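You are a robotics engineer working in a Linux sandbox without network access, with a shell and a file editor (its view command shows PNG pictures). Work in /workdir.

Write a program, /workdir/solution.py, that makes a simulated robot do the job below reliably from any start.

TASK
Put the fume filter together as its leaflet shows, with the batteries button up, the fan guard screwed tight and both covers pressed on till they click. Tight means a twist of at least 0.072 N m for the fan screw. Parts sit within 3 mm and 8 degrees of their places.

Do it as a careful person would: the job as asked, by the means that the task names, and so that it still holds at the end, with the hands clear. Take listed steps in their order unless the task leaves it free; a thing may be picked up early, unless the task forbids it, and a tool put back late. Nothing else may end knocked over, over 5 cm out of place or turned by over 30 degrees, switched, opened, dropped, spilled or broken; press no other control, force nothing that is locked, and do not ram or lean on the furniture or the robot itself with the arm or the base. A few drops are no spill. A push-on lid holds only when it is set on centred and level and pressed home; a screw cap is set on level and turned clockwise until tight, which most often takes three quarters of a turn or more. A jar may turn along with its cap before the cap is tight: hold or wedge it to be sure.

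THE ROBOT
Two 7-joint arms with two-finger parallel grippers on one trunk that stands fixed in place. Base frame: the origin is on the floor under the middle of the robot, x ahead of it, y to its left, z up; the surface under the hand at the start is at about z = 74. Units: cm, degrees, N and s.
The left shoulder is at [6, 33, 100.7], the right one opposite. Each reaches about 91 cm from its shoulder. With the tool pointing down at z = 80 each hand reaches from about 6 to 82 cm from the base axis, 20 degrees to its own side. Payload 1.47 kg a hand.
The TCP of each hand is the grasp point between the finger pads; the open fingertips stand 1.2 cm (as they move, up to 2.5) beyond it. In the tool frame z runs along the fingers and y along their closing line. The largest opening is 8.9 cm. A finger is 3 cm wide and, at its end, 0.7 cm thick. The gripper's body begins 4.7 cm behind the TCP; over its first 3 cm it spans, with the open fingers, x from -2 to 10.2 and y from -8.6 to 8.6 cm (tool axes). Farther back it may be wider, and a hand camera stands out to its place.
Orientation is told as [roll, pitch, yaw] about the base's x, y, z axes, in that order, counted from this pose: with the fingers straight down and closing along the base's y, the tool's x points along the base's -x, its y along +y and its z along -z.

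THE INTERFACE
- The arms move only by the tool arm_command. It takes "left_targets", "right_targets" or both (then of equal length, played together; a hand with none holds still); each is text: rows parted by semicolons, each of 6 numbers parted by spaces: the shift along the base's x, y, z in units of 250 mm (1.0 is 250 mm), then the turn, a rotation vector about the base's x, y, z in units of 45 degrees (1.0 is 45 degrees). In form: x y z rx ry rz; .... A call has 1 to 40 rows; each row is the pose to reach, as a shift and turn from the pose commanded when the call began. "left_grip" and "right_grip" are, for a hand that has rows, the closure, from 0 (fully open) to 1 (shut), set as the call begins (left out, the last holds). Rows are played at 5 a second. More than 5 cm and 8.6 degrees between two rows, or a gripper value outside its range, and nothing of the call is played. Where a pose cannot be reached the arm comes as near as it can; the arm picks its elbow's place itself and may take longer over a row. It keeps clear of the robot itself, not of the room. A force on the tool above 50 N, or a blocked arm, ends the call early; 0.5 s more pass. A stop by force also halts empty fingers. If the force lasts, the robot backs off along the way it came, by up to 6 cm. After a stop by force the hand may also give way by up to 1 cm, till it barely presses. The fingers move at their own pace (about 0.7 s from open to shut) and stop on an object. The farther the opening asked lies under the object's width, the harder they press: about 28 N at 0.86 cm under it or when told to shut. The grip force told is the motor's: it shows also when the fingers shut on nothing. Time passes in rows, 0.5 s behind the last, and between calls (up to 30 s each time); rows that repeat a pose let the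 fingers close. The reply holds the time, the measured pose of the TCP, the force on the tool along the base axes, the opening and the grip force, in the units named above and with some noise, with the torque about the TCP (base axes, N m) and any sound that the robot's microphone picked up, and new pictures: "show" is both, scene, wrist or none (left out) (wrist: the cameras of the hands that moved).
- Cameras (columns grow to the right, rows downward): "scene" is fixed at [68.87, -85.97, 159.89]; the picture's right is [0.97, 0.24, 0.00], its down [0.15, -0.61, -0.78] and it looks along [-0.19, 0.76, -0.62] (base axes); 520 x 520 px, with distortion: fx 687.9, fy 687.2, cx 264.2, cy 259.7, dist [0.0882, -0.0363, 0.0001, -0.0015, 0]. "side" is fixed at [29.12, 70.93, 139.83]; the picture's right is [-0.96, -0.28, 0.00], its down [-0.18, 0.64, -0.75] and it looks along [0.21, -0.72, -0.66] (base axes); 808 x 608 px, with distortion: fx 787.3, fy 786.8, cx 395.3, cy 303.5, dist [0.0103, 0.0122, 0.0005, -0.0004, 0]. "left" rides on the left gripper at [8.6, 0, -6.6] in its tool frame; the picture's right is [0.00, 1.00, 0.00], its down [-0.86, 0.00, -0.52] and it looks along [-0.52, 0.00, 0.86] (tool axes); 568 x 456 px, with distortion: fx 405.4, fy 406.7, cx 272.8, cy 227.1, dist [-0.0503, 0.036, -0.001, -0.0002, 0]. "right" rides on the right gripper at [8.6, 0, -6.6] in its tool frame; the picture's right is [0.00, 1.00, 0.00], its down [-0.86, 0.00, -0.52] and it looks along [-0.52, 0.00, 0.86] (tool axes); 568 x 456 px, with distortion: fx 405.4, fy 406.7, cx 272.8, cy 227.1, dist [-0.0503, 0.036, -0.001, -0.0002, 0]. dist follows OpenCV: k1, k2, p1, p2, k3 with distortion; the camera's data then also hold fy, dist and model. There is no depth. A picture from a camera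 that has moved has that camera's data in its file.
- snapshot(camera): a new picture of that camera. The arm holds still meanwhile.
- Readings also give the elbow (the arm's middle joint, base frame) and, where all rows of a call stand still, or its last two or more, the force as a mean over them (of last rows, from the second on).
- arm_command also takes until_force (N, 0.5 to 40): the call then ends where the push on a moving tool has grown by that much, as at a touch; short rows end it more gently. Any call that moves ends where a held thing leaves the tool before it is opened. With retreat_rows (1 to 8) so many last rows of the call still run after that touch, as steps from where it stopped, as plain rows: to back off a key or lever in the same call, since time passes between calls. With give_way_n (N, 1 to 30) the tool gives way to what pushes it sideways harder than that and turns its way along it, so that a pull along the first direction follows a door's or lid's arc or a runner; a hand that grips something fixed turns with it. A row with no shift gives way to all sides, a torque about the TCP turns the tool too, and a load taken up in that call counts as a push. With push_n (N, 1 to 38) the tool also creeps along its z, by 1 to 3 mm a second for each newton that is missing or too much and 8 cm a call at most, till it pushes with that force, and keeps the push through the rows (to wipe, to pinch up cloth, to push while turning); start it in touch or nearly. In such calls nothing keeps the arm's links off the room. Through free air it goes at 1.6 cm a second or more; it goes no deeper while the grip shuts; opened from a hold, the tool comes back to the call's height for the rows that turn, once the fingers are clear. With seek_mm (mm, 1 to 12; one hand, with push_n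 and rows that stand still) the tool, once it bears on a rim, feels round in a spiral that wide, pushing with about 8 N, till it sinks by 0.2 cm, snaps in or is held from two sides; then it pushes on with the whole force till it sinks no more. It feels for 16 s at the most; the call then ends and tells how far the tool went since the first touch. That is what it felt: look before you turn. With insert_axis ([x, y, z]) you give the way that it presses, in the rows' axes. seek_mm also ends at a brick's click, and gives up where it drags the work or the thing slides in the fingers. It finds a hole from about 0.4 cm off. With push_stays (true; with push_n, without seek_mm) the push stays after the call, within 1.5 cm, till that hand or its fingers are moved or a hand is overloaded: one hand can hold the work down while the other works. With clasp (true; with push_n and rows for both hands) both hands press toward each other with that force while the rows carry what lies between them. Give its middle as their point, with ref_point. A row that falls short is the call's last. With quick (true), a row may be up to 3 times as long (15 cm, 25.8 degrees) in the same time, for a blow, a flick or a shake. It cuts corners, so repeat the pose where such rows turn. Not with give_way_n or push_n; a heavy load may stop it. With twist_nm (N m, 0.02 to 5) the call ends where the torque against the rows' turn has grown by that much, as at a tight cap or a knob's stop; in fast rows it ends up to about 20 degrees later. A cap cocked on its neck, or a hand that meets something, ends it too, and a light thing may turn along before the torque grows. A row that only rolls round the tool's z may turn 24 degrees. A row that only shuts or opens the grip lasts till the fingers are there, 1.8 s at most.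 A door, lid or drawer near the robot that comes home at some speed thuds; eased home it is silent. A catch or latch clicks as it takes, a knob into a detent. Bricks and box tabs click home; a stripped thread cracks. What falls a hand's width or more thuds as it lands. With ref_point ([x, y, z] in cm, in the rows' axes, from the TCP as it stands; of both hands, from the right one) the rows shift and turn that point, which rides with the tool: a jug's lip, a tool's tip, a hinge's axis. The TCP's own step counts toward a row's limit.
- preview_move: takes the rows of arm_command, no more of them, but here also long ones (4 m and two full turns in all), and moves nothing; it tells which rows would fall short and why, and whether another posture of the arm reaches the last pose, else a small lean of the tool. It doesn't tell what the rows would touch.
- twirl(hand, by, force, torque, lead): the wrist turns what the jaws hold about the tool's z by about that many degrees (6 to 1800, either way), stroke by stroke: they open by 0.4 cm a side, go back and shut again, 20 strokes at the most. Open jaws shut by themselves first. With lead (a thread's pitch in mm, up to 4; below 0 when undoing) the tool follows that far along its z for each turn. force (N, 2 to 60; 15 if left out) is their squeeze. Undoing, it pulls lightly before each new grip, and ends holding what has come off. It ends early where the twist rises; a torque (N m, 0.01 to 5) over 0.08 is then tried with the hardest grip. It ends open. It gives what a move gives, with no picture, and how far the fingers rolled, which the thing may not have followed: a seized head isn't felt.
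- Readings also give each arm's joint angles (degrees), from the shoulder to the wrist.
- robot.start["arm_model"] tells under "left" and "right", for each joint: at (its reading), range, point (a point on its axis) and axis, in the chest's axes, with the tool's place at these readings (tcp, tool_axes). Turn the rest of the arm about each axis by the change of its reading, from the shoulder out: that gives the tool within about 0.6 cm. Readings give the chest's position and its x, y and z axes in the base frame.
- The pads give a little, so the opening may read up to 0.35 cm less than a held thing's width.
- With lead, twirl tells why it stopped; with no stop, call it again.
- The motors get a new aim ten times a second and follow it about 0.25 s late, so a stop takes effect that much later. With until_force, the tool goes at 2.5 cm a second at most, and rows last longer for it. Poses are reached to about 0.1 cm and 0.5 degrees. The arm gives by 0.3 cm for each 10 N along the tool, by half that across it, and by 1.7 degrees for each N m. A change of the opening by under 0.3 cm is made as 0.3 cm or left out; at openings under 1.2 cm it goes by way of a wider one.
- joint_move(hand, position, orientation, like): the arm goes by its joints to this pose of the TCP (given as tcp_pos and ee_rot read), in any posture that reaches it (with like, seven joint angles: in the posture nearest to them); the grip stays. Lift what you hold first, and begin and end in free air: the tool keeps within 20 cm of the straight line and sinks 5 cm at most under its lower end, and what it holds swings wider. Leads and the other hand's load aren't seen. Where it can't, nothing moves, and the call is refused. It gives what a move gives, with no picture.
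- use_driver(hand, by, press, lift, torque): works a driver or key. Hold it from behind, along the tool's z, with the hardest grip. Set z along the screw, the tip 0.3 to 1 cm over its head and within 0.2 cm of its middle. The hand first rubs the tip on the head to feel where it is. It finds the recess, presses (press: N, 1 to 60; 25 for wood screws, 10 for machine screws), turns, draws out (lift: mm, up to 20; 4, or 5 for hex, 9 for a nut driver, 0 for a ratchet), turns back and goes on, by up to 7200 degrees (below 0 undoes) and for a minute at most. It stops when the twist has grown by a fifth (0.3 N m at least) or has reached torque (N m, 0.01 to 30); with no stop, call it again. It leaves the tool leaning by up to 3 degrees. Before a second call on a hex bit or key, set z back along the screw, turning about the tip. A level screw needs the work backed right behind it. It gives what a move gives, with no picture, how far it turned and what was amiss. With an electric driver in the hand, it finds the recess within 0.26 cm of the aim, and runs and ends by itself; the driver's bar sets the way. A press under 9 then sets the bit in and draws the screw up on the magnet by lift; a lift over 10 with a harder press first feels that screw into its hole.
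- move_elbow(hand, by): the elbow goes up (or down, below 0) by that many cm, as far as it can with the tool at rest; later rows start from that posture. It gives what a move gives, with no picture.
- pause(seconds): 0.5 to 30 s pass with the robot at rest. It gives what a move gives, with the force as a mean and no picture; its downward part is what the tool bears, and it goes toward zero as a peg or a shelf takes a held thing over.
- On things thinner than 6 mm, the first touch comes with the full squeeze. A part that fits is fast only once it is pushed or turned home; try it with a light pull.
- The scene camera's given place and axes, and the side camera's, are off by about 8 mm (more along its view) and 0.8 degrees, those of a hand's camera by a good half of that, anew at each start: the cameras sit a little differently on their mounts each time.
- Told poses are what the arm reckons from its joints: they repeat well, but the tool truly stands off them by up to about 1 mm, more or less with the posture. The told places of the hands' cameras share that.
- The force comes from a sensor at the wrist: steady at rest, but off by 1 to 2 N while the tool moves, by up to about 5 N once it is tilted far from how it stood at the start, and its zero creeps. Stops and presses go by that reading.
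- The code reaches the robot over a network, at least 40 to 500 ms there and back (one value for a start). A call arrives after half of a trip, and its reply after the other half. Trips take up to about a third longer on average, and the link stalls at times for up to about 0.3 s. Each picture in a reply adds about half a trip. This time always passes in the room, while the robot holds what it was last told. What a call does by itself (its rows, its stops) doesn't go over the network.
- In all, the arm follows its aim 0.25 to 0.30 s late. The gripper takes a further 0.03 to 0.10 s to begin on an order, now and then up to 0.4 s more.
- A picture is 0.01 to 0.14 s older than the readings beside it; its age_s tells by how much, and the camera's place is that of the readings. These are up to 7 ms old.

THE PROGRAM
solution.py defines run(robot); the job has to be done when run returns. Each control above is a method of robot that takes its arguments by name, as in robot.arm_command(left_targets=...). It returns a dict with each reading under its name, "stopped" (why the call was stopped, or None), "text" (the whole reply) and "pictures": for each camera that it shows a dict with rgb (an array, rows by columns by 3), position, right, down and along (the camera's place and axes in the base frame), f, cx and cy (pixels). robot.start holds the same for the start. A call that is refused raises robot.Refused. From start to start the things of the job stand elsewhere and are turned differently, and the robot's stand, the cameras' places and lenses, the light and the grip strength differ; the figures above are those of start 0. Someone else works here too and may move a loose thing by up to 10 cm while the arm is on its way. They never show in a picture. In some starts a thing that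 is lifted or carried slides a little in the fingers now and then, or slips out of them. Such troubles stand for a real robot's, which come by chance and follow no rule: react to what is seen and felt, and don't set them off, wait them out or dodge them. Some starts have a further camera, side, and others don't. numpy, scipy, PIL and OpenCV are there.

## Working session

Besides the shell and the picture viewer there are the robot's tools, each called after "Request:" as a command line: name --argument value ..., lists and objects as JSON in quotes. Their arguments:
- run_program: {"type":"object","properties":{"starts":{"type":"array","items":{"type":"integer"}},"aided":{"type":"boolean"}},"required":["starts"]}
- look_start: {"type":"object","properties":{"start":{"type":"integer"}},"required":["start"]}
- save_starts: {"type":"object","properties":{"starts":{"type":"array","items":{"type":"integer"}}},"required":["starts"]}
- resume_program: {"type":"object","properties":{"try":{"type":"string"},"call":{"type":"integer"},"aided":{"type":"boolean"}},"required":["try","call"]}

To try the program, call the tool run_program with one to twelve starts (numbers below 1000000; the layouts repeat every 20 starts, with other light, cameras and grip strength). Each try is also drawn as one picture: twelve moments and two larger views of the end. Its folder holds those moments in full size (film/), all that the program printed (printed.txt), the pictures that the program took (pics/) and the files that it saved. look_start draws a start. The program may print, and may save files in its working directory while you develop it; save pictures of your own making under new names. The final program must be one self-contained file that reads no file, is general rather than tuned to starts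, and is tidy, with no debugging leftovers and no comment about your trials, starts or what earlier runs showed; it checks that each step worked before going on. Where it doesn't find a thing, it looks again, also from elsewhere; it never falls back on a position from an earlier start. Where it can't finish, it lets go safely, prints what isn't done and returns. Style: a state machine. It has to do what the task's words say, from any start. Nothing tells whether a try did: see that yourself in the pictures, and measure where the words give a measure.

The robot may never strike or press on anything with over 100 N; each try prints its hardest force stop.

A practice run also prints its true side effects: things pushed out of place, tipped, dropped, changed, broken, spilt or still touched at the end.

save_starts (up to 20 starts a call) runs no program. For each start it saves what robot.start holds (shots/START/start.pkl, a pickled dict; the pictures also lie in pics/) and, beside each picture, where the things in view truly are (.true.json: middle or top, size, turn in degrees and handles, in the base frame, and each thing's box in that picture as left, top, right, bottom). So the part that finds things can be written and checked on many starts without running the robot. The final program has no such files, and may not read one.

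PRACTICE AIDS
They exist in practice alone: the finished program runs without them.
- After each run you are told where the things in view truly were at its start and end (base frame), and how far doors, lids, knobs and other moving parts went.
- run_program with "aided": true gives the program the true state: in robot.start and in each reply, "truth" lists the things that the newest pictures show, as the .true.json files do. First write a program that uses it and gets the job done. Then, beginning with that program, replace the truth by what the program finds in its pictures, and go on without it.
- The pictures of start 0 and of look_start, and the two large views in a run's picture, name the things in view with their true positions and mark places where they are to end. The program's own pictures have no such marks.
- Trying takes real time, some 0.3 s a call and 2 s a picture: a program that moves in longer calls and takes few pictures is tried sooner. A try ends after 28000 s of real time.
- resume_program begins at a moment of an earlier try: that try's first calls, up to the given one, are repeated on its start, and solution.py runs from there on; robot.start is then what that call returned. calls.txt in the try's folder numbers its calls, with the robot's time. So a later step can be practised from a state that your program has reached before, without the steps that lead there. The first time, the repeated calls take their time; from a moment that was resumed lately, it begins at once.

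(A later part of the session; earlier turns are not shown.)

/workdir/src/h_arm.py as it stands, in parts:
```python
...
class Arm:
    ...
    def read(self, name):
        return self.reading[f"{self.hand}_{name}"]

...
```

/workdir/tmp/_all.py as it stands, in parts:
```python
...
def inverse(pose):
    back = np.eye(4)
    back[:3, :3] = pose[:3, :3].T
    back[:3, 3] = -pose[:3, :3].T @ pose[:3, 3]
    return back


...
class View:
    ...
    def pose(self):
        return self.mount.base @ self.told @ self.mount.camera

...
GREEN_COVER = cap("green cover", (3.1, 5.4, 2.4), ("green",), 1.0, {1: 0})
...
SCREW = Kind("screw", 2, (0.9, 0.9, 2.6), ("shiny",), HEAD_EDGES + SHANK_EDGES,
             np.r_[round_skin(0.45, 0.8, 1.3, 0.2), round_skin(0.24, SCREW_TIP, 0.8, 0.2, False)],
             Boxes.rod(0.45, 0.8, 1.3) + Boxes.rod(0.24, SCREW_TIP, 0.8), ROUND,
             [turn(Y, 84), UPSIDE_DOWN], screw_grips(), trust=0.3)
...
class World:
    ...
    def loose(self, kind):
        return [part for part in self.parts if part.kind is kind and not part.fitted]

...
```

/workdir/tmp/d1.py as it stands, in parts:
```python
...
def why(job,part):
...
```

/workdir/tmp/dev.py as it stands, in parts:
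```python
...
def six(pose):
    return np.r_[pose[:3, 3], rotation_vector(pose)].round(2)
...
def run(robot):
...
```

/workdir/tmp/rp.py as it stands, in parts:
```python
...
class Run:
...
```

```bash
cd /workdir; sed -n 200,470p src/f_search.py; cat tmp/lg; cat tmp/exp_head.py tmp/build.py tmp/dev.py
```

```text
def is_level(kind, pose):
    return off_rest(kind, pose) < 3


class Search:
    """Looks for one kind of part in some views: first by its colours, then by its edges."""

    def __init__(self, world, kind, views, without=None):
        self.world, self.kind, self.views, self.without = world, kind, views, without
        self.screens = world.screens(without)
        self.votes = {view: self.votes_of(view, kind.colours) for view in views}

    def votes_of(self, view, colours):
        """For each pixel, from -1 to 1, whether it shows such a part; 0 where it cannot tell."""
        view.shades = view.shades or Shades(view, self.world)
        likeness = np.max([getattr(view.shades, colour) for colour in colours], 0)
        known = sum((part.boxes for part in self.world.parts if part is not self.without),
                    BLOCK_BOXES.at(self.world.housing))
        clear = view.free * (1 - view.outline(known.grown(0.1)))
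        return cv2.GaussianBlur(((2 * likeness - 1) * clear).astype(np.float32), (0, 0), 0.8)

    def seeds(self, most, thorough):
        """The patches that look most like the part: a point of each, and from where it was seen."""
        found, span = [], sorted(self.kind.size)[1]
        for view in self.views:
            votes = self.votes[view] if thorough else (
                self.votes_of(view, self.kind.colours[:1]) * (view.shades.wood + 0.6 * view.shades.table))
            votes = np.maximum(votes, 0)[::2, ::2]
            blur = max(0.25 * span, 0.35) * view.shades.scale / 2
            weight = cv2.GaussianBlur(votes, (0, 0), blur) - 0.8 * cv2.GaussianBlur(votes, (0, 0), 3 * blur)
            peaks = (weight == ndimage.maximum_filter(weight, int(2 * blur) + 3)) & (weight > 0.02)
            pixels = [2 * pixel for pixel in np.argwhere(peaks)[:, ::-1] if view.inside(2 * pixel, 12)]
            for column, row in pixels:
                point = view.on_level((column, row), self.world.level(BOARD_TOP + min(self.kind.size) / 2))[0]
                found.append((weight[row // 2, column // 2], point, view.eye))
        seeds = []
        for _, point, eye in sorted(found, key=lambda entry: -entry[0]):
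            if self.world.within(point) and all(np.linalg.norm(point - other) > 0.4 * span + 1 for other, _ in seeds):
                seeds.append((point, eye))
        return seeds[:most]

    def best_views(self, point, most=4):
        """The nearest views that show a point."""
        shown = [view for view in self.views if view.inside(view.project(point), 15)
                 and not (view.fingers() + self.screens).hide(view.eye, point[None])[0]]
        return sorted(shown, key=lambda view: np.linalg.norm(view.eye - point))[:most]

    def attitudes(self, leaning):
        """Rotations to try: the part's rests, or else the leans between them, at all yaws."""
        kind = self.kind
        if leaning:
            leans = (22, 45, 68) + (112, 135) * (kind in (SCREW, DRIVER))
            rests = [turn(axis, lean) for axis in (Y, X)[:2 - kind.is_round] for lean in leans]
        else:
            rests = kind.rests[:2 if kind.is_round else 3]
        upright = [kind.is_round and abs(rest[2, 2]) > 0.99 for rest in rests]
        whole = leaning or kind in (SCREW, DRIVER)
        return [turn(Z, yaw) @ rest for rest, same in zip(rests, upright)
                for yaw in range(0, 1 if same else 360 if whole else 180, 15 if leaning else 10)]

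    def levels(self, point, eye):
        """The heights of the surfaces on which a part that is seen along this ray may rest."""
        heights = self.world.level(np.arange(TABLE_TOP, 4, 0.5))
        ray = eye + np.outer((heights - eye[2]) / (point[2] - eye[2]), point - eye)
        points = ray[:, None] + 1.2 * compass(4)
        floors = self.world.floor(points, self.without)
        over = points[..., 2] - floors
        return np.unique(np.round(floors[(over > 0) & (over < max(self.kind.size) / 2 + 0.5)], 2))[:3]

    def evidence(self, pose, view, shifts, edges=None):
        """How well a view bears out a pose, for each of some shifts of it:
        by the given edges alone, else by all of the part's edges and colours."""
        middle, trust = pose[:3, 3], 0.0 if edges else self.kind.trust
        edges, skin = (edges or self.kind.edges).at(pose), self.kind.skin @ pose[:3, :3].T
        areas = skin[:, 1] @ unit(view.eye - middle)
        some, patches = (np.flatnonzero(shown) for shown in (edges.facing(view.eye), areas > 0))
        some, patches = some[::1 + len(some) // 70], patches[::1 + len(patches) // 50]
        points, count = np.r_[edges.points[some], middle + skin[patches, 0]], len(some)
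        pixels = view.project(points)
        ways = view.project(points[:count] + 0.01 * edges.ways[some]) - pixels[:count]
        layers = np.round(np.arctan2(ways[:, 0], -ways[:, 1]) * 8 / np.pi).astype(int) % 8
        shown = view.inside(pixels) & ~self.screens.hide(view.eye, points + 0.03 * (view.eye - points))
        moves = view.project(middle + shifts) - view.project(middle)
        columns, rows = (np.clip((pixels[:, None, k] + moves[:, k] + 0.5).astype(int), 0, view.size[k] - 1)
                         for k in (0, 1))
        shown = shown[:, None] * view.free[rows, columns]
        edged = view.slopes[layers[:, None], rows[:count], columns[:count]].astype(float) * shown[:count]
        coloured = self.votes[view][rows[count:], columns[count:]] * shown[count:]
        return edged.sum(0) / max(count, 1) + trust * areas[patches] @ coloured / (areas[patches].sum() + 1e-6)

    def guesses(self, point, eye, views, leaning, most=5):
        """The poses near a seed that the views bear out best."""
        steps = np.linspace(-1, 1, 17) * (0.4 + max(self.kind.size) / 4.5)
        shifts = np.array([(x, y, 0) for x in steps for y in steps])
        found = []
        for level, attitude in itertools.product(self.levels(point, eye), self.attitudes(leaning)):
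            height = level - place(attitude, self.kind.hull)[:, 2].min()
            pose = placed_at(attitude, eye + (point - eye) * (height - eye[2]) / (point[2] - eye[2]))
            merits = sum(self.evidence(pose, view, shifts) for view in views)
            found.append((merits.max(), shift(*shifts[merits.argmax()]) @ pose))
        found.sort(key=lambda entry: -entry[0])
        return [pose for merit, pose in found[:most] if merit > 0.6 * found[0][0]]

    def polished(self, pose, views, leaning):
        """A guess moved in ever smaller steps to where the evidence is greatest, and its merit."""
        slants = range(-leaning, leaning + 1)
        ways = np.array(list(itertools.product(range(-3, 4), range(-3, 4), slants)))
        for size in (1.0, 0.6, 0.35, 0.2):
            tries, shifts = [], 0.1 * size * ways
            for yaw, lean in itertools.product((0, -1, 1), slants):
                spin = turn(Z, 5 * size * yaw) @ turn(np.cross(Z, pose[:3, 2]) + 1e-9, 9 * size * lean)
                turned = placed_at(spin @ pose, pose[:3, 3])
                merits = sum(self.evidence(turned, view, shifts) for view in views) / len(views)
                tries.append((merits.max(), shift(*shifts[merits.argmax()]) @ turned))
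            merit, pose = max(tries, key=lambda entry: entry[0])
        ends = np.outer((-2.7, 2.7), unit(pose[:3, 2] * (1, 1, 0) + 1e-9))
        beyond = sum(self.evidence(pose, view, ends) for view in views) / len(views)
        return pose, 2 * (merit - max(0.0, beyond.max()))  # a rib or a line of print runs on past its ends

    def marked(self, edges, pose, views):
        """Some edges at a pose, with what the views show near them."""
        return Fit(pose, [find_marks(view, edges, pose, 3, self.screens + view.fingers()) for view in views])

    def proof(self, pose, views):
        """From 0 to 1, how plainly the views show both the head and the shank of a screw."""
        head, shank = (np.mean([self.evidence(pose, view, np.zeros((1, 3)), edges) for view in views])
                       for edges in (HEAD_EDGES, SHANK_EDGES))
        fit = self.marked(SCREW.edges, pose, views)
        return (min(head / 0.21, shank / 0.35, 1) + min(fit.support(1.2) / max(0.6 * fit.count, 1), 1)) / 2

    def levelled(self, pose):
        """The nearest pose in which the part rests on a level surface."""
        way = pose[:3, :3] @ nearest_up(self.kind, pose)
        level = placed_at(turn(np.cross(way, Z) + 1e-9, angle_between(way, Z)) @ pose, pose[:3, 3])
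        floors = self.world.floor(pose[:3, 3] + 0.3 * compass(4), self.without)
        drops = floors - place(level, self.kind.edges.points)[:, 2].min()
        return raised(level, drops[np.abs(drops).argmin()])

    def fitted(self, guess, views, spreads, pivot=None, rounds=NEAR):
        """A guess moved onto the edges in the views, and its merit from 0 to 1."""
        fit = fit_pose(views, self.kind.edges, guess, spreads, rounds, self.screens, pivot)
        skin, votes, areas = self.kind.skin @ fit.pose[:3, :3].T, 0.0, 1e-6
        for view in views:
            pixels = view.project(fit.pose[:3, 3] + skin[:, 0])
            shown = np.maximum(skin[:, 1] @ unit(view.eye - fit.pose[:3, 3]), 0) * view.inside(pixels)
            votes, areas = votes + shown @ view.sample(pixels[None], self.votes[view])[0], areas + shown.sum()
        return fit.pose, fit.share * (0.75 + 0.25 * votes / areas)

    def track(self, pose, views):
        """A known pose brought up to date, and its merit. Its height and lean are kept."""
        if self.kind is SCREW:
            return self.standing(pose, views) if pose[2, 2] > 0.99 else self.polished(pose, views, False)
        lean = 0.03 if is_level(self.kind, pose) and self.kind is not DRIVER else 2.0
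        yaw = 0.01 if self.kind.is_round and abs(pose[2, 2]) > 0.99 else 6.0
        return self.fitted(pose, views, (0.4, 0.4, 0.01 + lean / 20, lean, lean, yaw))

    def refined(self, guess, views):
        """The best pose near a guess, and its merit; lying level unless the views speak against it."""
        if self.kind is SCREW:
            pose, merit = self.polished(guess, views, not is_level(SCREW, guess))
        else:
            pose, merit = self.fitted(guess, views, (0.4, 0.4, 0.15, 5, 5, 8))
        level = self.levelled(pose)
        found = [] if is_level(self.kind, pose) and distance(level, pose) < 0.35 else [(pose, merit)]
        if off_rest(self.kind, pose) < 20:
            found.append(self.track(level, views))
        if self.kind is SCREW:
            needed = 1.07 - 0.06 * len(views)  # the fewer the views, the more plainly they have to show it
            found = [(pose, merit * ramp(self.proof(pose, views), needed - 0.3, needed)) for pose, merit in found]
        return max(found, key=self.rank)

    def rank(self, entry):
        """A merit, less what makes the pose unlikely."""
        kind, (pose, merit) = self.kind, entry
        sunk = (kind.bulk or kind.boxes).at(pose).grown(-0.2).gap(self.screens) < 0
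        if sunk or kind.boxes.at(pose).gap(self.screens + BENCH_BOXES.at(self.world.housing)) > 0.5:
            merit -= 1 if kind is SCREW else 0.25
        vain = sum(distance(pose, mishap.pose) < 1 for mishap in self.world.mishaps)
        return (merit - 0.07 * (vain + (not is_level(kind, pose)))
                - 0.05 * (abs(nearest_up(kind, pose)[2] ** 2 - kind.rests[0][2, 2] ** 2) > 0.5))

    def righted(self, pose, views):
        """The pose or its turn upside down, whichever the telling edges bear out better."""
        def telling(candidate):
            fit = self.marked(self.kind.tell, candidate, views)
            return fit.support(1.5) - 0.4 * fit.count + candidate[2, 2]
        flips = [] if self.kind in (SCREW, DRIVER) else [pose @ UPSIDE_DOWN]
        return max([pose] + flips, key=telling)

    def around(self, point, eye, thorough=True, hints=()):
        """The best pose near a seed and its rank, or None. Hints are poses that the part may be near."""
        views = self.best_views(point)
        if not views:
            return None
        found = [self.refined(self.fitted(hint, views, (1, 1, 1, 15, 15, 15), rounds=WIDE)[0], views)
                 for hint in hints if self.kind is not SCREW]
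        found += [self.refined(guess, views) for guess in self.guesses(point, eye, views[:3], False)]
        if max(map(self.rank, found), default=0.0) < 0.72 and (thorough or len(self.levels(point, eye)) != 1):
            found += [self.refined(guess, views) for guess in self.guesses(point, eye, views[:3], True)]
        best = max(found, key=self.rank, default=None)
        return best and (best[0], self.rank(best) - 0.2 * (len(views) == 1))

    def best(self, thorough, shunned=()):
        """The likeliest pose of such a part and its rank, or None."""
        found = [self.in_rack()] if self.kind is SCREW else []
        for point, eye in self.seeds(12 if thorough else 6, thorough):
            entry = self.around(point, eye, thorough)
            if entry and all(distance(entry[0], pose) > 1.5 for pose in shunned):
                found.append(entry)
                if entry[1] > 0.6 and is_level(self.kind, entry[0]):
                    break
        return likeliest(found)

    def near(self, point, hints):
        """The likeliest pose of such a part at or round a point and its rank, or None."""
        found = self.around(point, self.views[0].eye, True, hints)
        if found and found[1] > 0.6:
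            return found
        other = self.best(True)
        if found and other and found[1] > 0.4 and distance(found[0], other[0]) > 5:
            return found
        return likeliest((found, other))

    def misses(self, pose):
        """Whether the views show a pose's place, but no such part there."""
        views = self.best_views(pose[:3, 3])
        return bool(views) and self.track(pose, views)[1] < 0.25

    def standing(self, pose, views):
        """An upright screw's pose moved into the nearest hole of the rack, and its merit there."""
        step = min(RACK_STEPS, key=lambda step: distance(self.world.housing @ step.seat, pose))
        moved = self.world.holder_shift(step, views)
        if moved is None:
            return pose, 0.0
        pose = placed_at(pose, (moved @ self.world.housing @ step.seat)[:3, 3])
        filled = np.median([hole_light(view, pose[:3, 3]) for view in views]) - 0.55
        return pose, self.polished(pose, views, False)[1] + 0.5 * min(filled, 0.4)

    def in_rack(self):
        """The likeliest pose of a screw that stands in the rack and its merit, or None."""
        seats = [self.world.housing @ step.seat for step in self.world.free_racks(self.without)]
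        found = [self.standing(seat, views) for seat in seats if (views := self.best_views(place(seat, HEAD * Z)))]
        note("in rack?", [(six(inverse(self.world.housing) @ pose)[:3], round(merit, 2)) for pose, merit in found])  #DEV
        return likeliest(found)

    def in_stand(self):
        """The likeliest pose of the driver in its stand, where it may lean a little, and its merit."""
        tip = self.world.housing @ STAND @ shift(z=DRIVER_TIP)
        views = self.best_views(place(tip, -2 * DRIVER_TIP * Z))
        if not views:
            return self.world.housing @ STAND, 0.0
        leans = [UPRIGHT] + [turn(axis, 3) for axis in compass(4)]
        return likeliest(self.fitted(tip @ lean @ turn(Z, yaw) @ shift(z=-DRIVER_TIP), views,
                                     (0.15, 0.15, 0.03, 2, 2, 10), tip)
                         for lean in leans for yaw in range(-20, 160, 30))


def likeliest(entries):
    return max(filter(None, entries), key=lambda entry: entry[1], default=None)


def hole_light(view, hole):
    """How light a hole for a screw is against the surface round it: about a half where it is empty."""
    inside, around = (view.sample(view.project(hole + points)[None], view.soft)[0].mean(1)
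                      for points in (np.r_[0.08 * compass(12), 0.2 * compass(12)], 0.55 * compass(24)))
    note("hole", round(np.percentile(inside, 85) / np.percentile(around, 60), 2))  #DEV
    return np.percentile(inside, 85) / np.percentile(around, 60)
#!/usr/bin/env python3
"""lg RUN a b [j] : compact calls and notes between calls a and b"""
import sys,re
run,a,b=sys.argv[1],int(sys.argv[2]),int(sys.argv[3]); n=0
for l in open(f'/workdir/runs/{run}/log.txt'):
    m=re.match(r'  #(\d+)',l)
    if m: n=int(m.group(1))
    if not a<=n<=b: continue
    if m and 'n' in sys.argv[4:]: continue
    l=re.sub(r"\{'stops so far[^}]*\}",'',l.rstrip())
    if 'j' not in sys.argv[4:]: l=re.sub(r' j=\[[^]]*\]','',l)
    for x,y in (('the force on the tool changed by as much as was asked','TOUCH'),('arm_comma ',''),("'until_force'",'uf'),(' (left hand)',''),(' (right hand)',''),(', ',' '),('np.float64',''),('array','')): l=l.replace(x,y)
    print(re.sub(r' t=\S+| \{\}','',re.sub(r' +',' ',l))[:190])
def tr(robot, cam, keys=("guard", "housing", "fan screw")):
    r = robot.snapshot(camera=cam)
    return "; ".join(f"{t['name'][-7:]} {t['centre']} y{t['yaw']:.0f} t{t.get('tilt')}" for t in r.get("truth") or () if any(k in t["name"] for k in keys))
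def mv(robot, h, rows, **k):
    r = robot.arm_command(**{h + "_targets": ";".join(" ".join(str(v / s) for v, s in zip(row, (25,) * 3 + (45,) * 3)) for row in rows)}, **k)
    print(rows[-1], k or "", r[h + "_tcp_pos"], r[h + "_ee_rot"], r[h + "_force"], r[h + "_wrist_torque"], r.get("heard") or "", (r["stopped"] or "")[:50])
    return r
"""build.py final | dev [run call] [extra.py]"""
import glob,sys
src='\n\n\n'.join(open(f).read().strip('\n') for f in ['/workdir/src/head.py']+sorted(glob.glob('/workdir/src/[a-z]_*.py')))+'\n\n\n'
args=sys.argv[2:]
if sys.argv[1]=='final':
    src=''.join(l for l in src.splitlines(True) if '#DEV' not in l)
else:
    src+=open('/workdir/tmp/dev.py').read()
    for f in [a for a in args if a.endswith('.py')]: src+=open(f).read()
    args=[a for a in args if not a.endswith('.py')]
    if args: src+=f'RESUME = ({args[0]!r}, {args[1]})\n'
open('/workdir/solution.py','w').write(src.rstrip()+'\n')
compile(src,'solution.py','exec'); print(len(src.splitlines()),'lines')


import pickle, os, time, io
np.set_printoptions(precision=2, suppress=True, linewidth=200)
LOG = None
T0 = time.time()
CALLS = [0]
def note(*words):
    global LOG
    if LOG is None: LOG = open('log.txt', 'a')
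    print(*words, file=LOG, flush=True)
def six(pose):
    return np.r_[pose[:3, 3], rotation_vector(pose)].round(2)
class Spy:
    def __init__(self, robot): self.robot, self.start, self.Refused = robot, robot.start, robot.Refused
    def __getattr__(self, control):
        def call(**arguments):
            try: r = getattr(self.robot, control)(**arguments)
            except self.Refused as e:
                CALLS[0] += 1; note(f'  #{CALLS[0]} REFUSED {control}', str(e)[:200]); raise
            CALLS[0] += 1
            if control == 'snapshot':
                if r.get('truth'):
                    with open('truth.pkl', 'ab') as f: pickle.dump((CALLS[0], r['truth']), f)
                note(f'  #{CALLS[0]} look {arguments["camera"]}'); return r
            hand = arguments.get('hand') or ('left' if 'left_targets' in arguments else 'right')
            opts = {k.replace(hand + '_', ''): (round(float(v), 3) if isinstance(v, float) else v) for k, v in arguments.items() if not k.endswith('targets') and k not in ('position', 'orientation', 'like', 'hand')}
            rows = arguments.get(hand + '_targets', '').count(';') + 1
            extra = {k: v for k, v in r.items() if not k.startswith(('left_', 'right_', 'chest', 'stopped', 'right ', 'left ')) and k not in ('time', 'text', 'pictures', 'truth') and v}
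            g = lambda n: r[hand + '_' + n]
            note(f"  #{CALLS[0]} t={r['time']:.1f} {hand[0]} {control[:9]} n={rows} {opts} p={g('tcp_pos')} r={g('ee_rot')} f={g('force')} w={g('grip_width')} j={np.round(g('joint angles')).astype(int).tolist()}", (r['stopped'] or '').split(';')[0][10:], extra or '')
            return r
        return call
_look = Arm.look
def look(self):
    view = _look(self); view.name = CALLS[0]; return view
Arm.look = look
SHOWN = []
def show(view, edges, pose, label):
    m = find_marks(view, edges, pose, 2, view.fingers())
    with open('shown.pkl', 'ab') as f:
        pickle.dump((view.name, label, view.project(place(pose, m.points)).astype(np.float32), view.project(pose[:3, 3]), view.width, pose), f)
class Saver(pickle.Pickler):
    def persistent_id(self, o):
        if isinstance(o, Spy): return 'robot'
        if isinstance(o, Kind): return 'K' + o.name
        if any(o is r for r in RACK_STEPS): return 'R%d' % RACK_STEPS.index(o)
        if isinstance(o, State): return 'S' + o.name
        if isinstance(o, type) and o.__name__ in globals() and o.__module__ == Job.__module__: return 'C' + o.__name__
class Loader(pickle.Unpickler):
    robot = None
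    def persistent_load(self, p):
        if p == 'robot': return self.robot
        return {'R': lambda n: RACK_STEPS[int(n)], 'K': lambda n: [k for k in KINDS if k.name == n][0], 'S': lambda n: State[n], 'C': lambda n: globals()[n]}[p[0]](p[1:])
def checkpoint(job):
    note(f'== {job.state.name} @{CALLS[0]} {job.step.kind.name if job.step else ""} setbacks={job.setbacks} cpu={time.process_time():.0f} wall={time.time()-T0:.0f}')
    for arm in job.rig.arms.values(): arm.reading = {k: v for k, v in arm.reading.items() if k not in ('pictures', 'truth')}
    with open('states.pkl', 'ab') as f:
        b = io.BytesIO(); Saver(b).dump(job); pickle.dump((CALLS[0], job.state.name, b.getvalue()), f)
def load_job(folder, call, robot=None, name=None):
    with open(f'/workdir/runs/{folder}/states.pkl', 'rb') as f:
        while True:
            n, state, blob = pickle.load(f)
            if n == call and name in (None, state): break
    loader = Loader(io.BytesIO(blob)); loader.robot = robot
    return loader.load()
RESUME = None
def run(robot):
    robot = Spy(robot)
    if RESUME:
        job = load_job(*RESUME[:2], robot); CALLS[0] = RESUME[1]
        job.rig.arm.reading = robot.start
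    else:
        job = Job(robot)
    try: job.run()
    except Exception:
        import traceback; note(traceback.format_exc()); raise
    note('END', f'cpu={time.process_time():.0f}')
MOST_SETBACKS = 7
Job.redone, Job.survey_due, World.obstacles, World.in_doubt, Step.presses = 0, 3, Boxes(), False, 0
Job.detour = None
def tell(robot, arm, label):
    text = arm.reading['text'].split('chest axes')[1][60:]
    r = robot.snapshot(camera=arm.hand)
    out = [f"{t['name'][-5:]} {t['centre']} y{t['yaw']:.0f} t{t.get('tilt')}" for t in r.get('truth') or () if any(k in t['name'] for k in ('screw', 'housing')) and 'driver' not in t['name']]
    note(label, repr(text[:300]), '|', '; '.join(out))
def upgrade(job):
    for old, new in zip(job.steps, leaflet_steps()): old.slack, old.entry, old.seat, old.fall, old.holder = new.slack, new.entry, new.seat, new.fall, new.holder
    return job
_load_job = load_job
def load_job(*a, **k): return upgrade(_load_job(*a, **k))
Mount.lens = LENS
```

```bash
cd /workdir; ls runs | tail -12; tmp/lg 053_start75 330 420 n | head -60; echo; tmp/lg 053_start62 560 640 n | head -50
```

```text
053_start40
053_start44
053_start47
053_start48
053_start50
053_start55
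053_start59
053_start62
053_start67
053_start68
053_start72
053_start75
inspect screw (([ 6.13 -12.39 -3.24 69.69 61.59 -77.45]) (0.88))
== PLAN @341 screw setbacks=0.5 cpu=80 wall=1705
plan screw left FIT rack tilt 33 w 0.9 2.7 cost 1.73 [ 6.13 -12.39 -3.24 69.69 61.59 -77.45] [14.8 -8.5 -1.75 0. 0. 0. ]
== TAKE @341 screw setbacks=0.5 cpu=81 wall=1705
holder [-0.19 -0.33 -0. 0. 0. -0.56] 0.94 94
sight [-0.06 -0.02 -0. 0. 0. 1.25] 0.92
sight [ 0.03 -0.02 -0. 0. -0. 1.75] 0.83
at take [ 0. 0.02 -0.04 -0.04 -0.25 -0.21]
== FIT @356 screw setbacks=0.5 cpu=81 wall=1746
TROUBLE the part has left the fingers
== RECOVER @357 screw setbacks=1.5 cpu=81 wall=1754
== LOCATE @358 screw setbacks=1.5 cpu=81 wall=1756
housing [-0.05 -0.05 0. -0. -0. -0.03] 0.68 714
holder [-0.11 -0.24 0.01 0. -0. -0.66] 0.91 376
hole 0.51
hole 0.53
hole 0.4
hole 0.42
holder [-0.11 -0.28 0.01 0. 0. -0.65] 0.91 376
hole 0.49
hole 0.52
hole 0.45
hole 0.46
in rack? [(([14.69 -8.74 -2.29]) (0.19)) (([18.09 -8.78 -2.29]) (0.2))]
holder [-0.11 -0.25 -0. 0. 0. -0.47] 0.91 376
hole 0.52
hole 0.37
hole 0.51
hole 0.43
holder [-0.11 -0.28 -0. 0. 0. -0.47] 0.91 376
hole 0.52
hole 0.44
hole 0.51
hole 0.48
in rack? [(([14.69 -8.75 -2.3 ]) (0.19)) (([18.09 -8.78 -2.3 ]) (0.24))]
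inspect screw (([ 9.82 -10.12 -2.32 132.74 121.55 -0.05]) (1.01))
== PLAN @377 screw setbacks=1.5 cpu=85 wall=1807
TROUBLE there is no way to take the part
== RECOVER @377 screw setbacks=2.5 cpu=86 wall=1807
== LOCATE @378 screw setbacks=2.5 cpu=86 wall=1810
inspect screw (([ 9.85 -10.12 -2.32 136.65 117.14 -0.05]) (1.05))
== PLAN @387 screw setbacks=2.5 cpu=86 wall=1830
TROUBLE there is no way to take the part
== RECOVER @387 screw setbacks=3.5 cpu=87 wall=1830
== LOCATE @388 screw setbacks=3.5 cpu=87 wall=1832
inspect screw (([ 9.85 -10.14 -2.32 126.2 128.33 -0.05]) (1.03))
== PLAN @397 screw setbacks=3.5 cpu=88 wall=1852
== SURVEY @397 screw setbacks=3.5 cpu=88 wall=1852
housing [ 0.02 0.05 0. -0. -0. -0.07] 0.68 4297
== PLAN @415 screw setbacks=3.5 cpu=91 wall=1887
TROUBLE there is no way to take the part
== RECOVER @415 screw setbacks=4.5 cpu=91 wall=1887
== LOCATE @416 screw setbacks=4.5 cpu=91 wall=1893

housing [0. 0. 0. 0. 0. 0.] 0.0 0
seated? [26.66 -9.44 1.16 -1.31 1.42 6.81] 0.45
== PLAN @560 blue cover setbacks=0 cpu=117 wall=2810
plan blue cover right FIT tilt 0 w 5.7 7.5 cost 1.28 [-21.09 -20.42 -2.43 -0.05 -0.03 -72.48] [-2.1 0. 1.2 0. 0. 0. ]
== TAKE @560 blue cover setbacks=0 cpu=117 wall=2810
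sight [ 0.03 -0.03 0.01 -0. 0. 0.46] 0.77
sight [ 0.02 -0.04 0.03 -0. 0.01 -0.28] 0.62
at take [ 0.01 0.01 -0.11 0.29 -0.19 0.09]
== FIT @568 blue cover setbacks=0 cpu=117 wall=2828
slid? 0.82 0.81
hold blue cover [-0.12 -0. 1.68] [-0.14 0.15 0.03] [-0.11 -0. -0. ] 0.78 282
housing [ 0.07 0.03 -0. 0. 0. 0.08] 0.71 271
aimed [ 0.04 0.03 2.18 -0.26 0.12 -0.11]
lowered [ 0.08 0.05 0.36 0.25 -0.08 0.39]
sought [-0.09 -0. -0.03 0.24 0.02 0.29] ped in row 1: it sank and bears again or is held from two sides; the commanded pose is now the measured one
== PLAN @582 green cover setbacks=0 cpu=119 wall=2881
plan green cover left SET_DOWN tilt 20 w 3.1 4.9 cost 2.34 [-28.1 12.44 -2.75 -11.39 -0.8 -9.38] [ 0. -15. -2.43 -0. -0. -120. ]
== TAKE @582 green cover setbacks=0 cpu=120 wall=2882
sight [ 0.15 -0.02 0.05 -0.98 -1.05 1.47] 0.9
sight [ 0.01 0.05 -0.02 1.62 1.12 -1.01] 0.67
at take [ 0.03 -0.08 -0.05 -0.2 0.05 -0.19]
== SET_DOWN @592 green cover setbacks=0 cpu=121 wall=2900
TROUBLE the part has left the fingers
== RECOVER @593 green cover setbacks=1 cpu=121 wall=2909
== LOCATE @594 green cover setbacks=1 cpu=121 wall=2913
inspect green cover (([-31.38 18.46 -2.99 -68.89 69.61 68.81]) (0.63))
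inspect green cover (([-31.43 18.46 -2.99 69.89 68.82 -69.96]) (0.44))
== PLAN @610 green cover setbacks=1 cpu=128 wall=2951
TROUBLE there is no way to take the part
== RECOVER @610 green cover setbacks=2 cpu=128 wall=2951
== LOCATE @611 green cover setbacks=2 cpu=128 wall=2954
inspect green cover (([-31.43 18.48 -2.98 -68.67 69.74 68.6 ]) (0.45))
== PLAN @619 green cover setbacks=2 cpu=131 wall=3005
TROUBLE there is no way to take the part
== RECOVER @619 green cover setbacks=3 cpu=131 wall=3005
== LOCATE @620 green cover setbacks=3 cpu=131 wall=3009
inspect green cover (([-31.42 18.47 -2.99 69.79 68.88 -69.86]) (0.45))
== PLAN @628 green cover setbacks=3 cpu=134 wall=3072
== SURVEY @628 green cover setbacks=3 cpu=134 wall=3072
```

```bash
cd /workdir/tmp; cat > d5.py <<'E'
from d1 import *
for name,call,kind in (('053_start75',377,SCREW),('053_start62',610,GREEN_COVER)):
    job=Run(name).job(call,'PLAN')
    for part in job.world.loose(kind):
        print(name,(inverse(job.world.housing)@part.pose)[:3].round(2), part.pose[:3,3]); why(job,part)
    print('leaflet',six(inverse(job.world.housing)@job.world.leaflet), 'housing', six(job.world.housing))
E
OMP_NUM_THREADS=1 timeout 300 python3 d5.py; cat ov.py | head -40; python3 ov.py 230 1 053_start62:596,598,600,602,604,606
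```

```text
053_start75 [[  0.09   1.    -0.     9.82]
 [  1.    -0.09  -0.   -10.12]
 [ -0.    -0.    -1.    -2.32]] [51.512 -7.457 76.189]
leaflet [-1.2  15.36 -4.5  61.99 -1.2  -2.  ] housing [ 61.5    2.5   78.51   0.01  -0.04 -89.21]
053_start62 [[  0.    -1.     0.02 -31.43]
 [ -0.     0.02   1.    18.46]
 [ -1.    -0.    -0.    -2.99]] [80.018 33.999 75.538]
(113, 'right', np.float64(2.4), 90, np.float64(1.98), -inf, -inf, 5.7)
(113, 'left', np.float64(2.4), 90, np.float64(1.98), -inf, -inf, 5.7)
(112, 'right', np.float64(2.4), 90, np.float64(1.98), -inf, -inf, 5.7)
(112, 'left', np.float64(2.4), 90, np.float64(1.98), -inf, -inf, 5.7)
(111, 'right', np.float64(2.4), 90, np.float64(1.15), -inf, -inf, 5.0)
(111, 'left', np.float64(2.4), 90, np.float64(1.15), -inf, -inf, 5.0)
(110, 'right', np.float64(2.4), 90, np.float64(1.98), -inf, -inf, 5.7)
(110, 'left', np.float64(2.4), 90, np.float64(1.98), -inf, -inf, 5.7)
(109, 'right', np.float64(2.4), 90, np.float64(1.98), -inf, -inf, 5.7)
(109, 'left', np.float64(2.4), 90, np.float64(1.98), -inf, -inf, 5.7)
leaflet [-0.47 14.03 -4.5  62.   -0.06 -0.1 ] housing [ 61.6    2.54  78.51   0.05  -0.05 -89.92]
"""ov.py run calls(a-b or a,b) [labels] [radius] [scale]: overlay crops"""
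import sys,pickle,glob,cv2,numpy as np
def items(run):
    with open(f'/workdir/runs/{run}/shown.pkl','rb') as f:
        while True:
            try: yield pickle.load(f)
            except EOFError: return
def pics(run):
    import re,os
    looks=[int(m.group(1)) for l in open(f'/workdir/runs/{run}/log.txt') for m in [re.match(r'  #(\d+) look',l)] if m]
    files=sorted((f for f in glob.glob(f'/workdir/runs/{run}/pics/*.png') if not os.path.basename(f).startswith('000_')),key=lambda f:int(os.path.basename(f).split('_')[0]))
    return dict(zip(looks,files[-len(looks):]))
def tile(im,pts,c,r,S,text):
    c=np.round(c if c is not None else (284,260)).astype(int); c=np.clip(c,r,np.array(im.shape[1::-1])-r)
    a=cv2.resize(im[c[1]-r:c[1]+r,c[0]-r:c[0]+r],None,fx=S,fy=S,interpolation=cv2.INTER_CUBIC); a=(255*(a/255.)**.75).astype(np.uint8)
    for q in (pts-(c-r)+.5)*S-.5: cv2.circle(a,tuple((q*16).astype(int)),12,(0,0,255),-1,16,4)
    cv2.putText(a,text,(3,14),0,.45,(0,255,255),1,16); return a
def grid(T,out='/workdir/tmp/m.png',W=1300):
    n=max(1,min(len(T),W//T[0].shape[1])); T=T+[np.zeros_like(T[0])]*(-len(T)%n)
    cv2.imwrite(out,np.vstack([np.hstack(T[i:i+n]) for i in range(0,len(T),n)]))
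if __name__=='__main__':
    T=[]; r=int(sys.argv[1]); S=float(sys.argv[2])
    for spec in sys.argv[3:]:
        run,calls,*lab=spec.split(':'); P=pics(run)
        want=set()
        for c in calls.split(','): a,*b=map(int,c.split('-')); want|=set(range(a,(b or [a])[0]+1))
        seen=set()
        for n,label,pts,c,*_ in items(run):
            if n in want and (not lab or label in lab[0].split(',')): T.append(tile(cv2.imread(P[n]),pts,c,r,S,f'{run[9:]} {n} {label}')); seen.add(n)
        if not lab or 'raw' in lab[0]: T+=[tile(cv2.imread(P[n]),np.zeros((0,2)),None,r,S,f'{run[9:]} {n}') for n in sorted(want) if n in P and n not in seen]
    grid(T)
```

View /workdir/tmp/m.png

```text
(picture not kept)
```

```bash
cd /workdir/tmp; python3 ov.py 210 1 053_start62:595-609:raw; ls /workdir/runs/053_start62 /workdir/runs/053_start62/film
```

```text
/workdir/runs/053_start62:
calls.txt
film
film.png
log.txt
pics
printed.txt
shown.pkl
solution.py
states.pkl

/workdir/runs/053_start62/film:
00_0s.png
01_42s.png
02_80s.png
03_145s.png
04_223s.png
05_323s.png
06_462s.png
07_635s.png
08_914s.png
09_1113s.png
10_1302s.png
11_1468s.png
```

View /workdir/tmp/m.png

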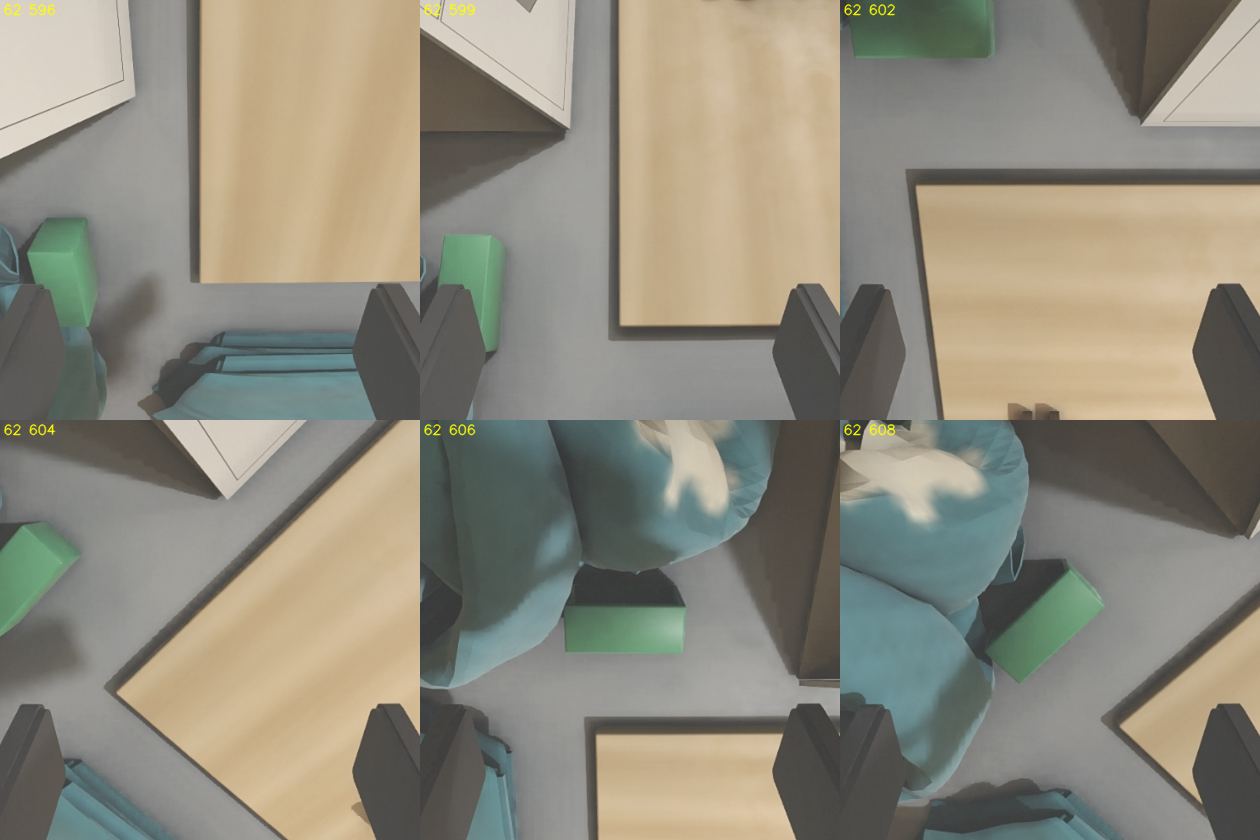

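```bash
cd /workdir/tmp; ./lg 053_start62 582 595 j; python3 ov.py 210 1 053_start62:583-593:raw,sight; cat /workdir/runs/053_start62/printed.txt | tail -20
```

```text
 #582 r n=3 p=[61.47 4.75 86.35] r=[-0.1 0.0 -89.6] f=[-1.5 -0.9 0.3] w=6.56 j=[27 47 11 66 -9 68 -52]
== PLAN @582 green cover setbacks=0 cpu=119 wall=2881
plan green cover left SET_DOWN tilt 20 w 3.1 4.9 cost 2.34 [-28.1 12.44 -2.75 -11.39 -0.8 -9.38] [ 0. -15. -2.43 -0. -0. -120. ]
== TAKE @582 green cover setbacks=0 cpu=120 wall=2882
 #583 r joint_mov n=1 p=[45.49 -21.51 95.3] r=[-0.2 0.1 -75.5] f=[-1.1 -0.6 0.1] w=6.56 j=[16 -10 1 130 0 60 -88]
 #584 r joint_mov n=1 p=[27.94 -50.04 105.01] r=[0.1 0.1 -60.2] f=[-1.0 -0.7 0.3] w=6.56 j=[-35 -40 -2 138 -1 82 -156]
 #585 l n=1 {'grip': 0.449} p=[27.83 49.91 105.01] r=[-0.1 -0.3 60.2] f=[-0.8 -0.1 -0.9] w=4.96 j=[-35 -41 -2 138 -1 82 -156]
 #586 l joint_mov n=1 p=[72.55 31.08 84.07] r=[1.7 8.9 171.0] f=[-0.8 0.0 -1.4] w=4.96 j=[1 39 0 85 4 48 -11]
 #587 look left
sight [ 0.15 -0.02 0.05 -0.98 -1.05 1.47] 0.9
 #588 l n=7 {uf: 4} p=[73.58 30.75 78.28] r=[2.4 10.0 172.6] f=[-0.6 0.2 -0.9] w=4.96 j=[1 46 0 84 5 41 -10]
 #589 look left
sight [ 0.01 0.05 -0.02 1.62 1.12 -1.01] 0.67
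 #590 l n=2 {uf: 4} p=[73.72 30.85 77.81] r=[1.3 8.7 171.7] f=[-0.7 0.1 -1.1] w=4.96 j=[2 47 0 82 4 42 -10]
at take [ 0.03 -0.08 -0.05 -0.2 0.05 -0.19]
 #591 l n=1 {'grip': 0.753} p=[73.71 30.83 77.8] r=[1.3 8.7 171.8] f=[-0.7 0.2 -0.9] w=3.13 j=[2 47 0 82 4 42 -10]
 #592 l n=2 p=[73.73 30.85 80.8] r=[1.3 8.7 171.8] f=[-1.1 0.1 -1.4] w=3.13 j=[2 44 0 81 4 46 -10]
== SET_DOWN @592 green cover setbacks=0 cpu=121 wall=2900
 #593 l n=22 p=[71.95 29.09 85.32] r=[1.7 8.1 164.2] f=[-1.0 0.4 -1.3] w=2.16 j=[1 38 2 84 3 50 -15] row 5: the held thing left the tool
TROUBLE the part has left the fingers
== RECOVER @593 green cover setbacks=1 cpu=121 wall=2909
 #594 l n=1 {'grip': 0.0} p=[71.97 29.02 85.33] r=[1.8 8.1 164.2] f=[-1.0 0.0 -1.0] w=8.87 j=[1 38 2 84 3 50 -15]
== LOCATE @594 green cover setbacks=1 cpu=121 wall=2913
 #595 l joint_mov n=1 p=[72.28 27.67 85.63] r=[0.1 -0.1 89.8] f=[-0.9 0.0 -0.7] w=8.87 j=[4 45 1 69 -1 66 -85]
set_down, screw: the part has left the fingers
set_down, green cover: the part has left the fingers
plan, green cover: there is no way to take the part
plan, green cover: there is no way to take the part
plan, green cover: there is no way to take the part
plan, green cover: there is no way to take the part
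plan, green cover: there is no way to take the part
plan, green cover: there is no way to take the part
plan, green cover: there is no way to take the part
Not done: green cover
```

View /workdir/runs/053_start62/film/00_0s.png

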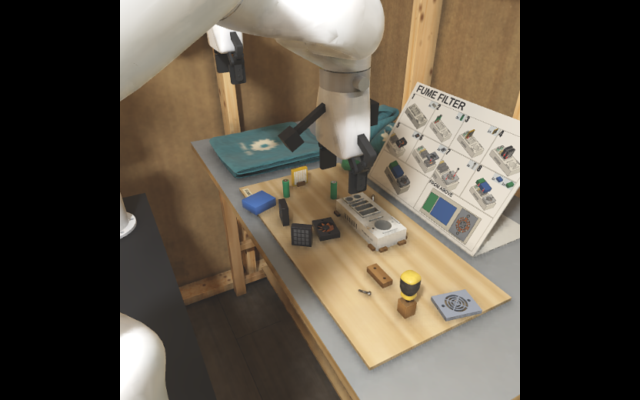

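```bash
cd /workdir/tmp; cat > sl.py <<'E'
import glob,re,sys
import numpy as np
from scipy.spatial.transform import Rotation as R
rows=[]
for f in sorted(glob.glob('/workdir/runs/0[3-9]*_start*/log.txt')):
    L=open(f).read().splitlines(); run=f.split('/')[3]
    if run<sys.argv[1]: continue
    plan=None;last=None;n=0
    for i,l in enumerate(L):
        if l.startswith('plan '): plan=l
        m=re.match(r'  #(\d+).* p=(\[.*?\])',l)
        if m: n=int(m.group(1)); last=eval(m.group(2)); ll=l
        if l.startswith('TROUBLE the part has left'):
            nxt=[]
            for k in L[i+1:]:
                if k.startswith('plan '): nxt.append(k); break
                if k.startswith('TROUBLE'): nxt.append(k)
            ins=next((k for k in L[i+1:] if k.startswith(('plan ','TROUBLE there is no way'))),'')
            v=re.findall(r'\[([^\]]*)\]',ins)
            s=''
            if v:
                a=np.array(v[0].split(),float); up=R.from_rotvec(a[3:],degrees=True).as_matrix()[2]
                s=f'H({a[0]:.0f},{a[1]:.0f},{a[2]:.1f}) up={np.round(up,1)} {" ".join(ins.split()[1:4])}'
            print(run[:3]+'_'+run[9:],n,' '.join(plan.split()[1:2]) if plan else '', f'drop H({2.5-last[1]:.0f},{last[0]-61.5:.0f},{last[2]-78.5:.0f})',s,len(nxt)-1 or '',ins[:30] if not v else '')
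E
python3 sl.py 040 | awk '!s[$2 $3 $4 $5]++' | cut -c1-120
```

```text
044_32 291 screw drop H(20,-21,7) H(6,-20,-3.2) up=[-1.   0.   0.1] screw left SET_DOWN  
044_32 431 screw drop H(13,-25,6) H(11,-18,-3.2) up=[-1.  -0.   0.1] screw left SET_DOWN  
046_46 222 fan drop H(7,-9,6) H(8,-15,-2.9) up=[ 0. -0.  1.] fan right FIT  
046_56 123 battery drop H(-12,-7,9) H(-17,8,-1.0) up=[-0. -0.  1.] battery right FIT  
050_60 121 battery drop H(-25,-13,10) H(-22,-9,-1.1) up=[-0. -0.  1.] battery left FIT  
050_60 380 screw drop H(10,-11,5) H(15,-7,-2.5) up=[-0.7  0.   0.7] screw right FIT  
050_62 147 yellow drop H(-10,-2,10) H(-12,-17,-1.0) up=[0. 0. 1.] carbon cartridge left  
050_68 298 fan drop H(11,-10,7)  3 TROUBLE there is no way to tak
050_70 135 battery drop H(5,-24,6)  4 
050_72 275 screw drop H(18,-14,7) H(6,-20,-3.2) up=[-1.   0.   0.1] screw left SET_DOWN  
050_77 154 yellow drop H(-8,-11,10) H(-16,-2,-3.1) up=[ 1. -0. -0.] yellow filter left  
050_77 407 screw drop H(8,-10,9) H(10,-5,-3.2) up=[-1.   0.   0.1] screw left SET_DOWN  
053_48 143 battery drop H(-5,-8,10) H(-12,4,-1.0) up=[ 0. -0.  1.] battery left FIT  
053_48 216 carbon drop H(5,-1,9) H(-9,-19,-1.0) up=[ 0. -0.  1.] carbon cartridge right  
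053_48 562 screw drop H(11,-7,10) H(5,1,2.7) up=[-0.6  0.  -0.8] screw left SET_DOWN  
053_50 186 carbon drop H(3,-15,10) H(-9,-15,-1.0) up=[ 0. -0.  1.] carbon cartridge right  
053_50 297 fan drop H(19,-15,6) H(9,-11,-2.9) up=[ 0. -0.  1.] fan right FIT  
053_62 389 screw drop H(0,-12,6) H(-1,-15,-3.2) up=[-1.  -0.   0.1] screw right SET_DOWN  
053_62 593 green drop H(-27,10,7)  6 TROUBLE there is no way to tak
053_68 555 blue drop H(3,-16,8) H(-1,-11,-2.4) up=[ 0. -0.  1.] blue cover right  
053_72 235 fan drop H(28,-3,6) H(25,7,-3.2) up=[ 0. -0.  1.] fan guard right  
053_72 536 green drop H(-15,-6,6) H(-22,5,-2.5) up=[0. 0. 1.] green cover left  
053_75 357 screw drop H(11,-10,6)  5 TROUBLE there is no way to tak
```

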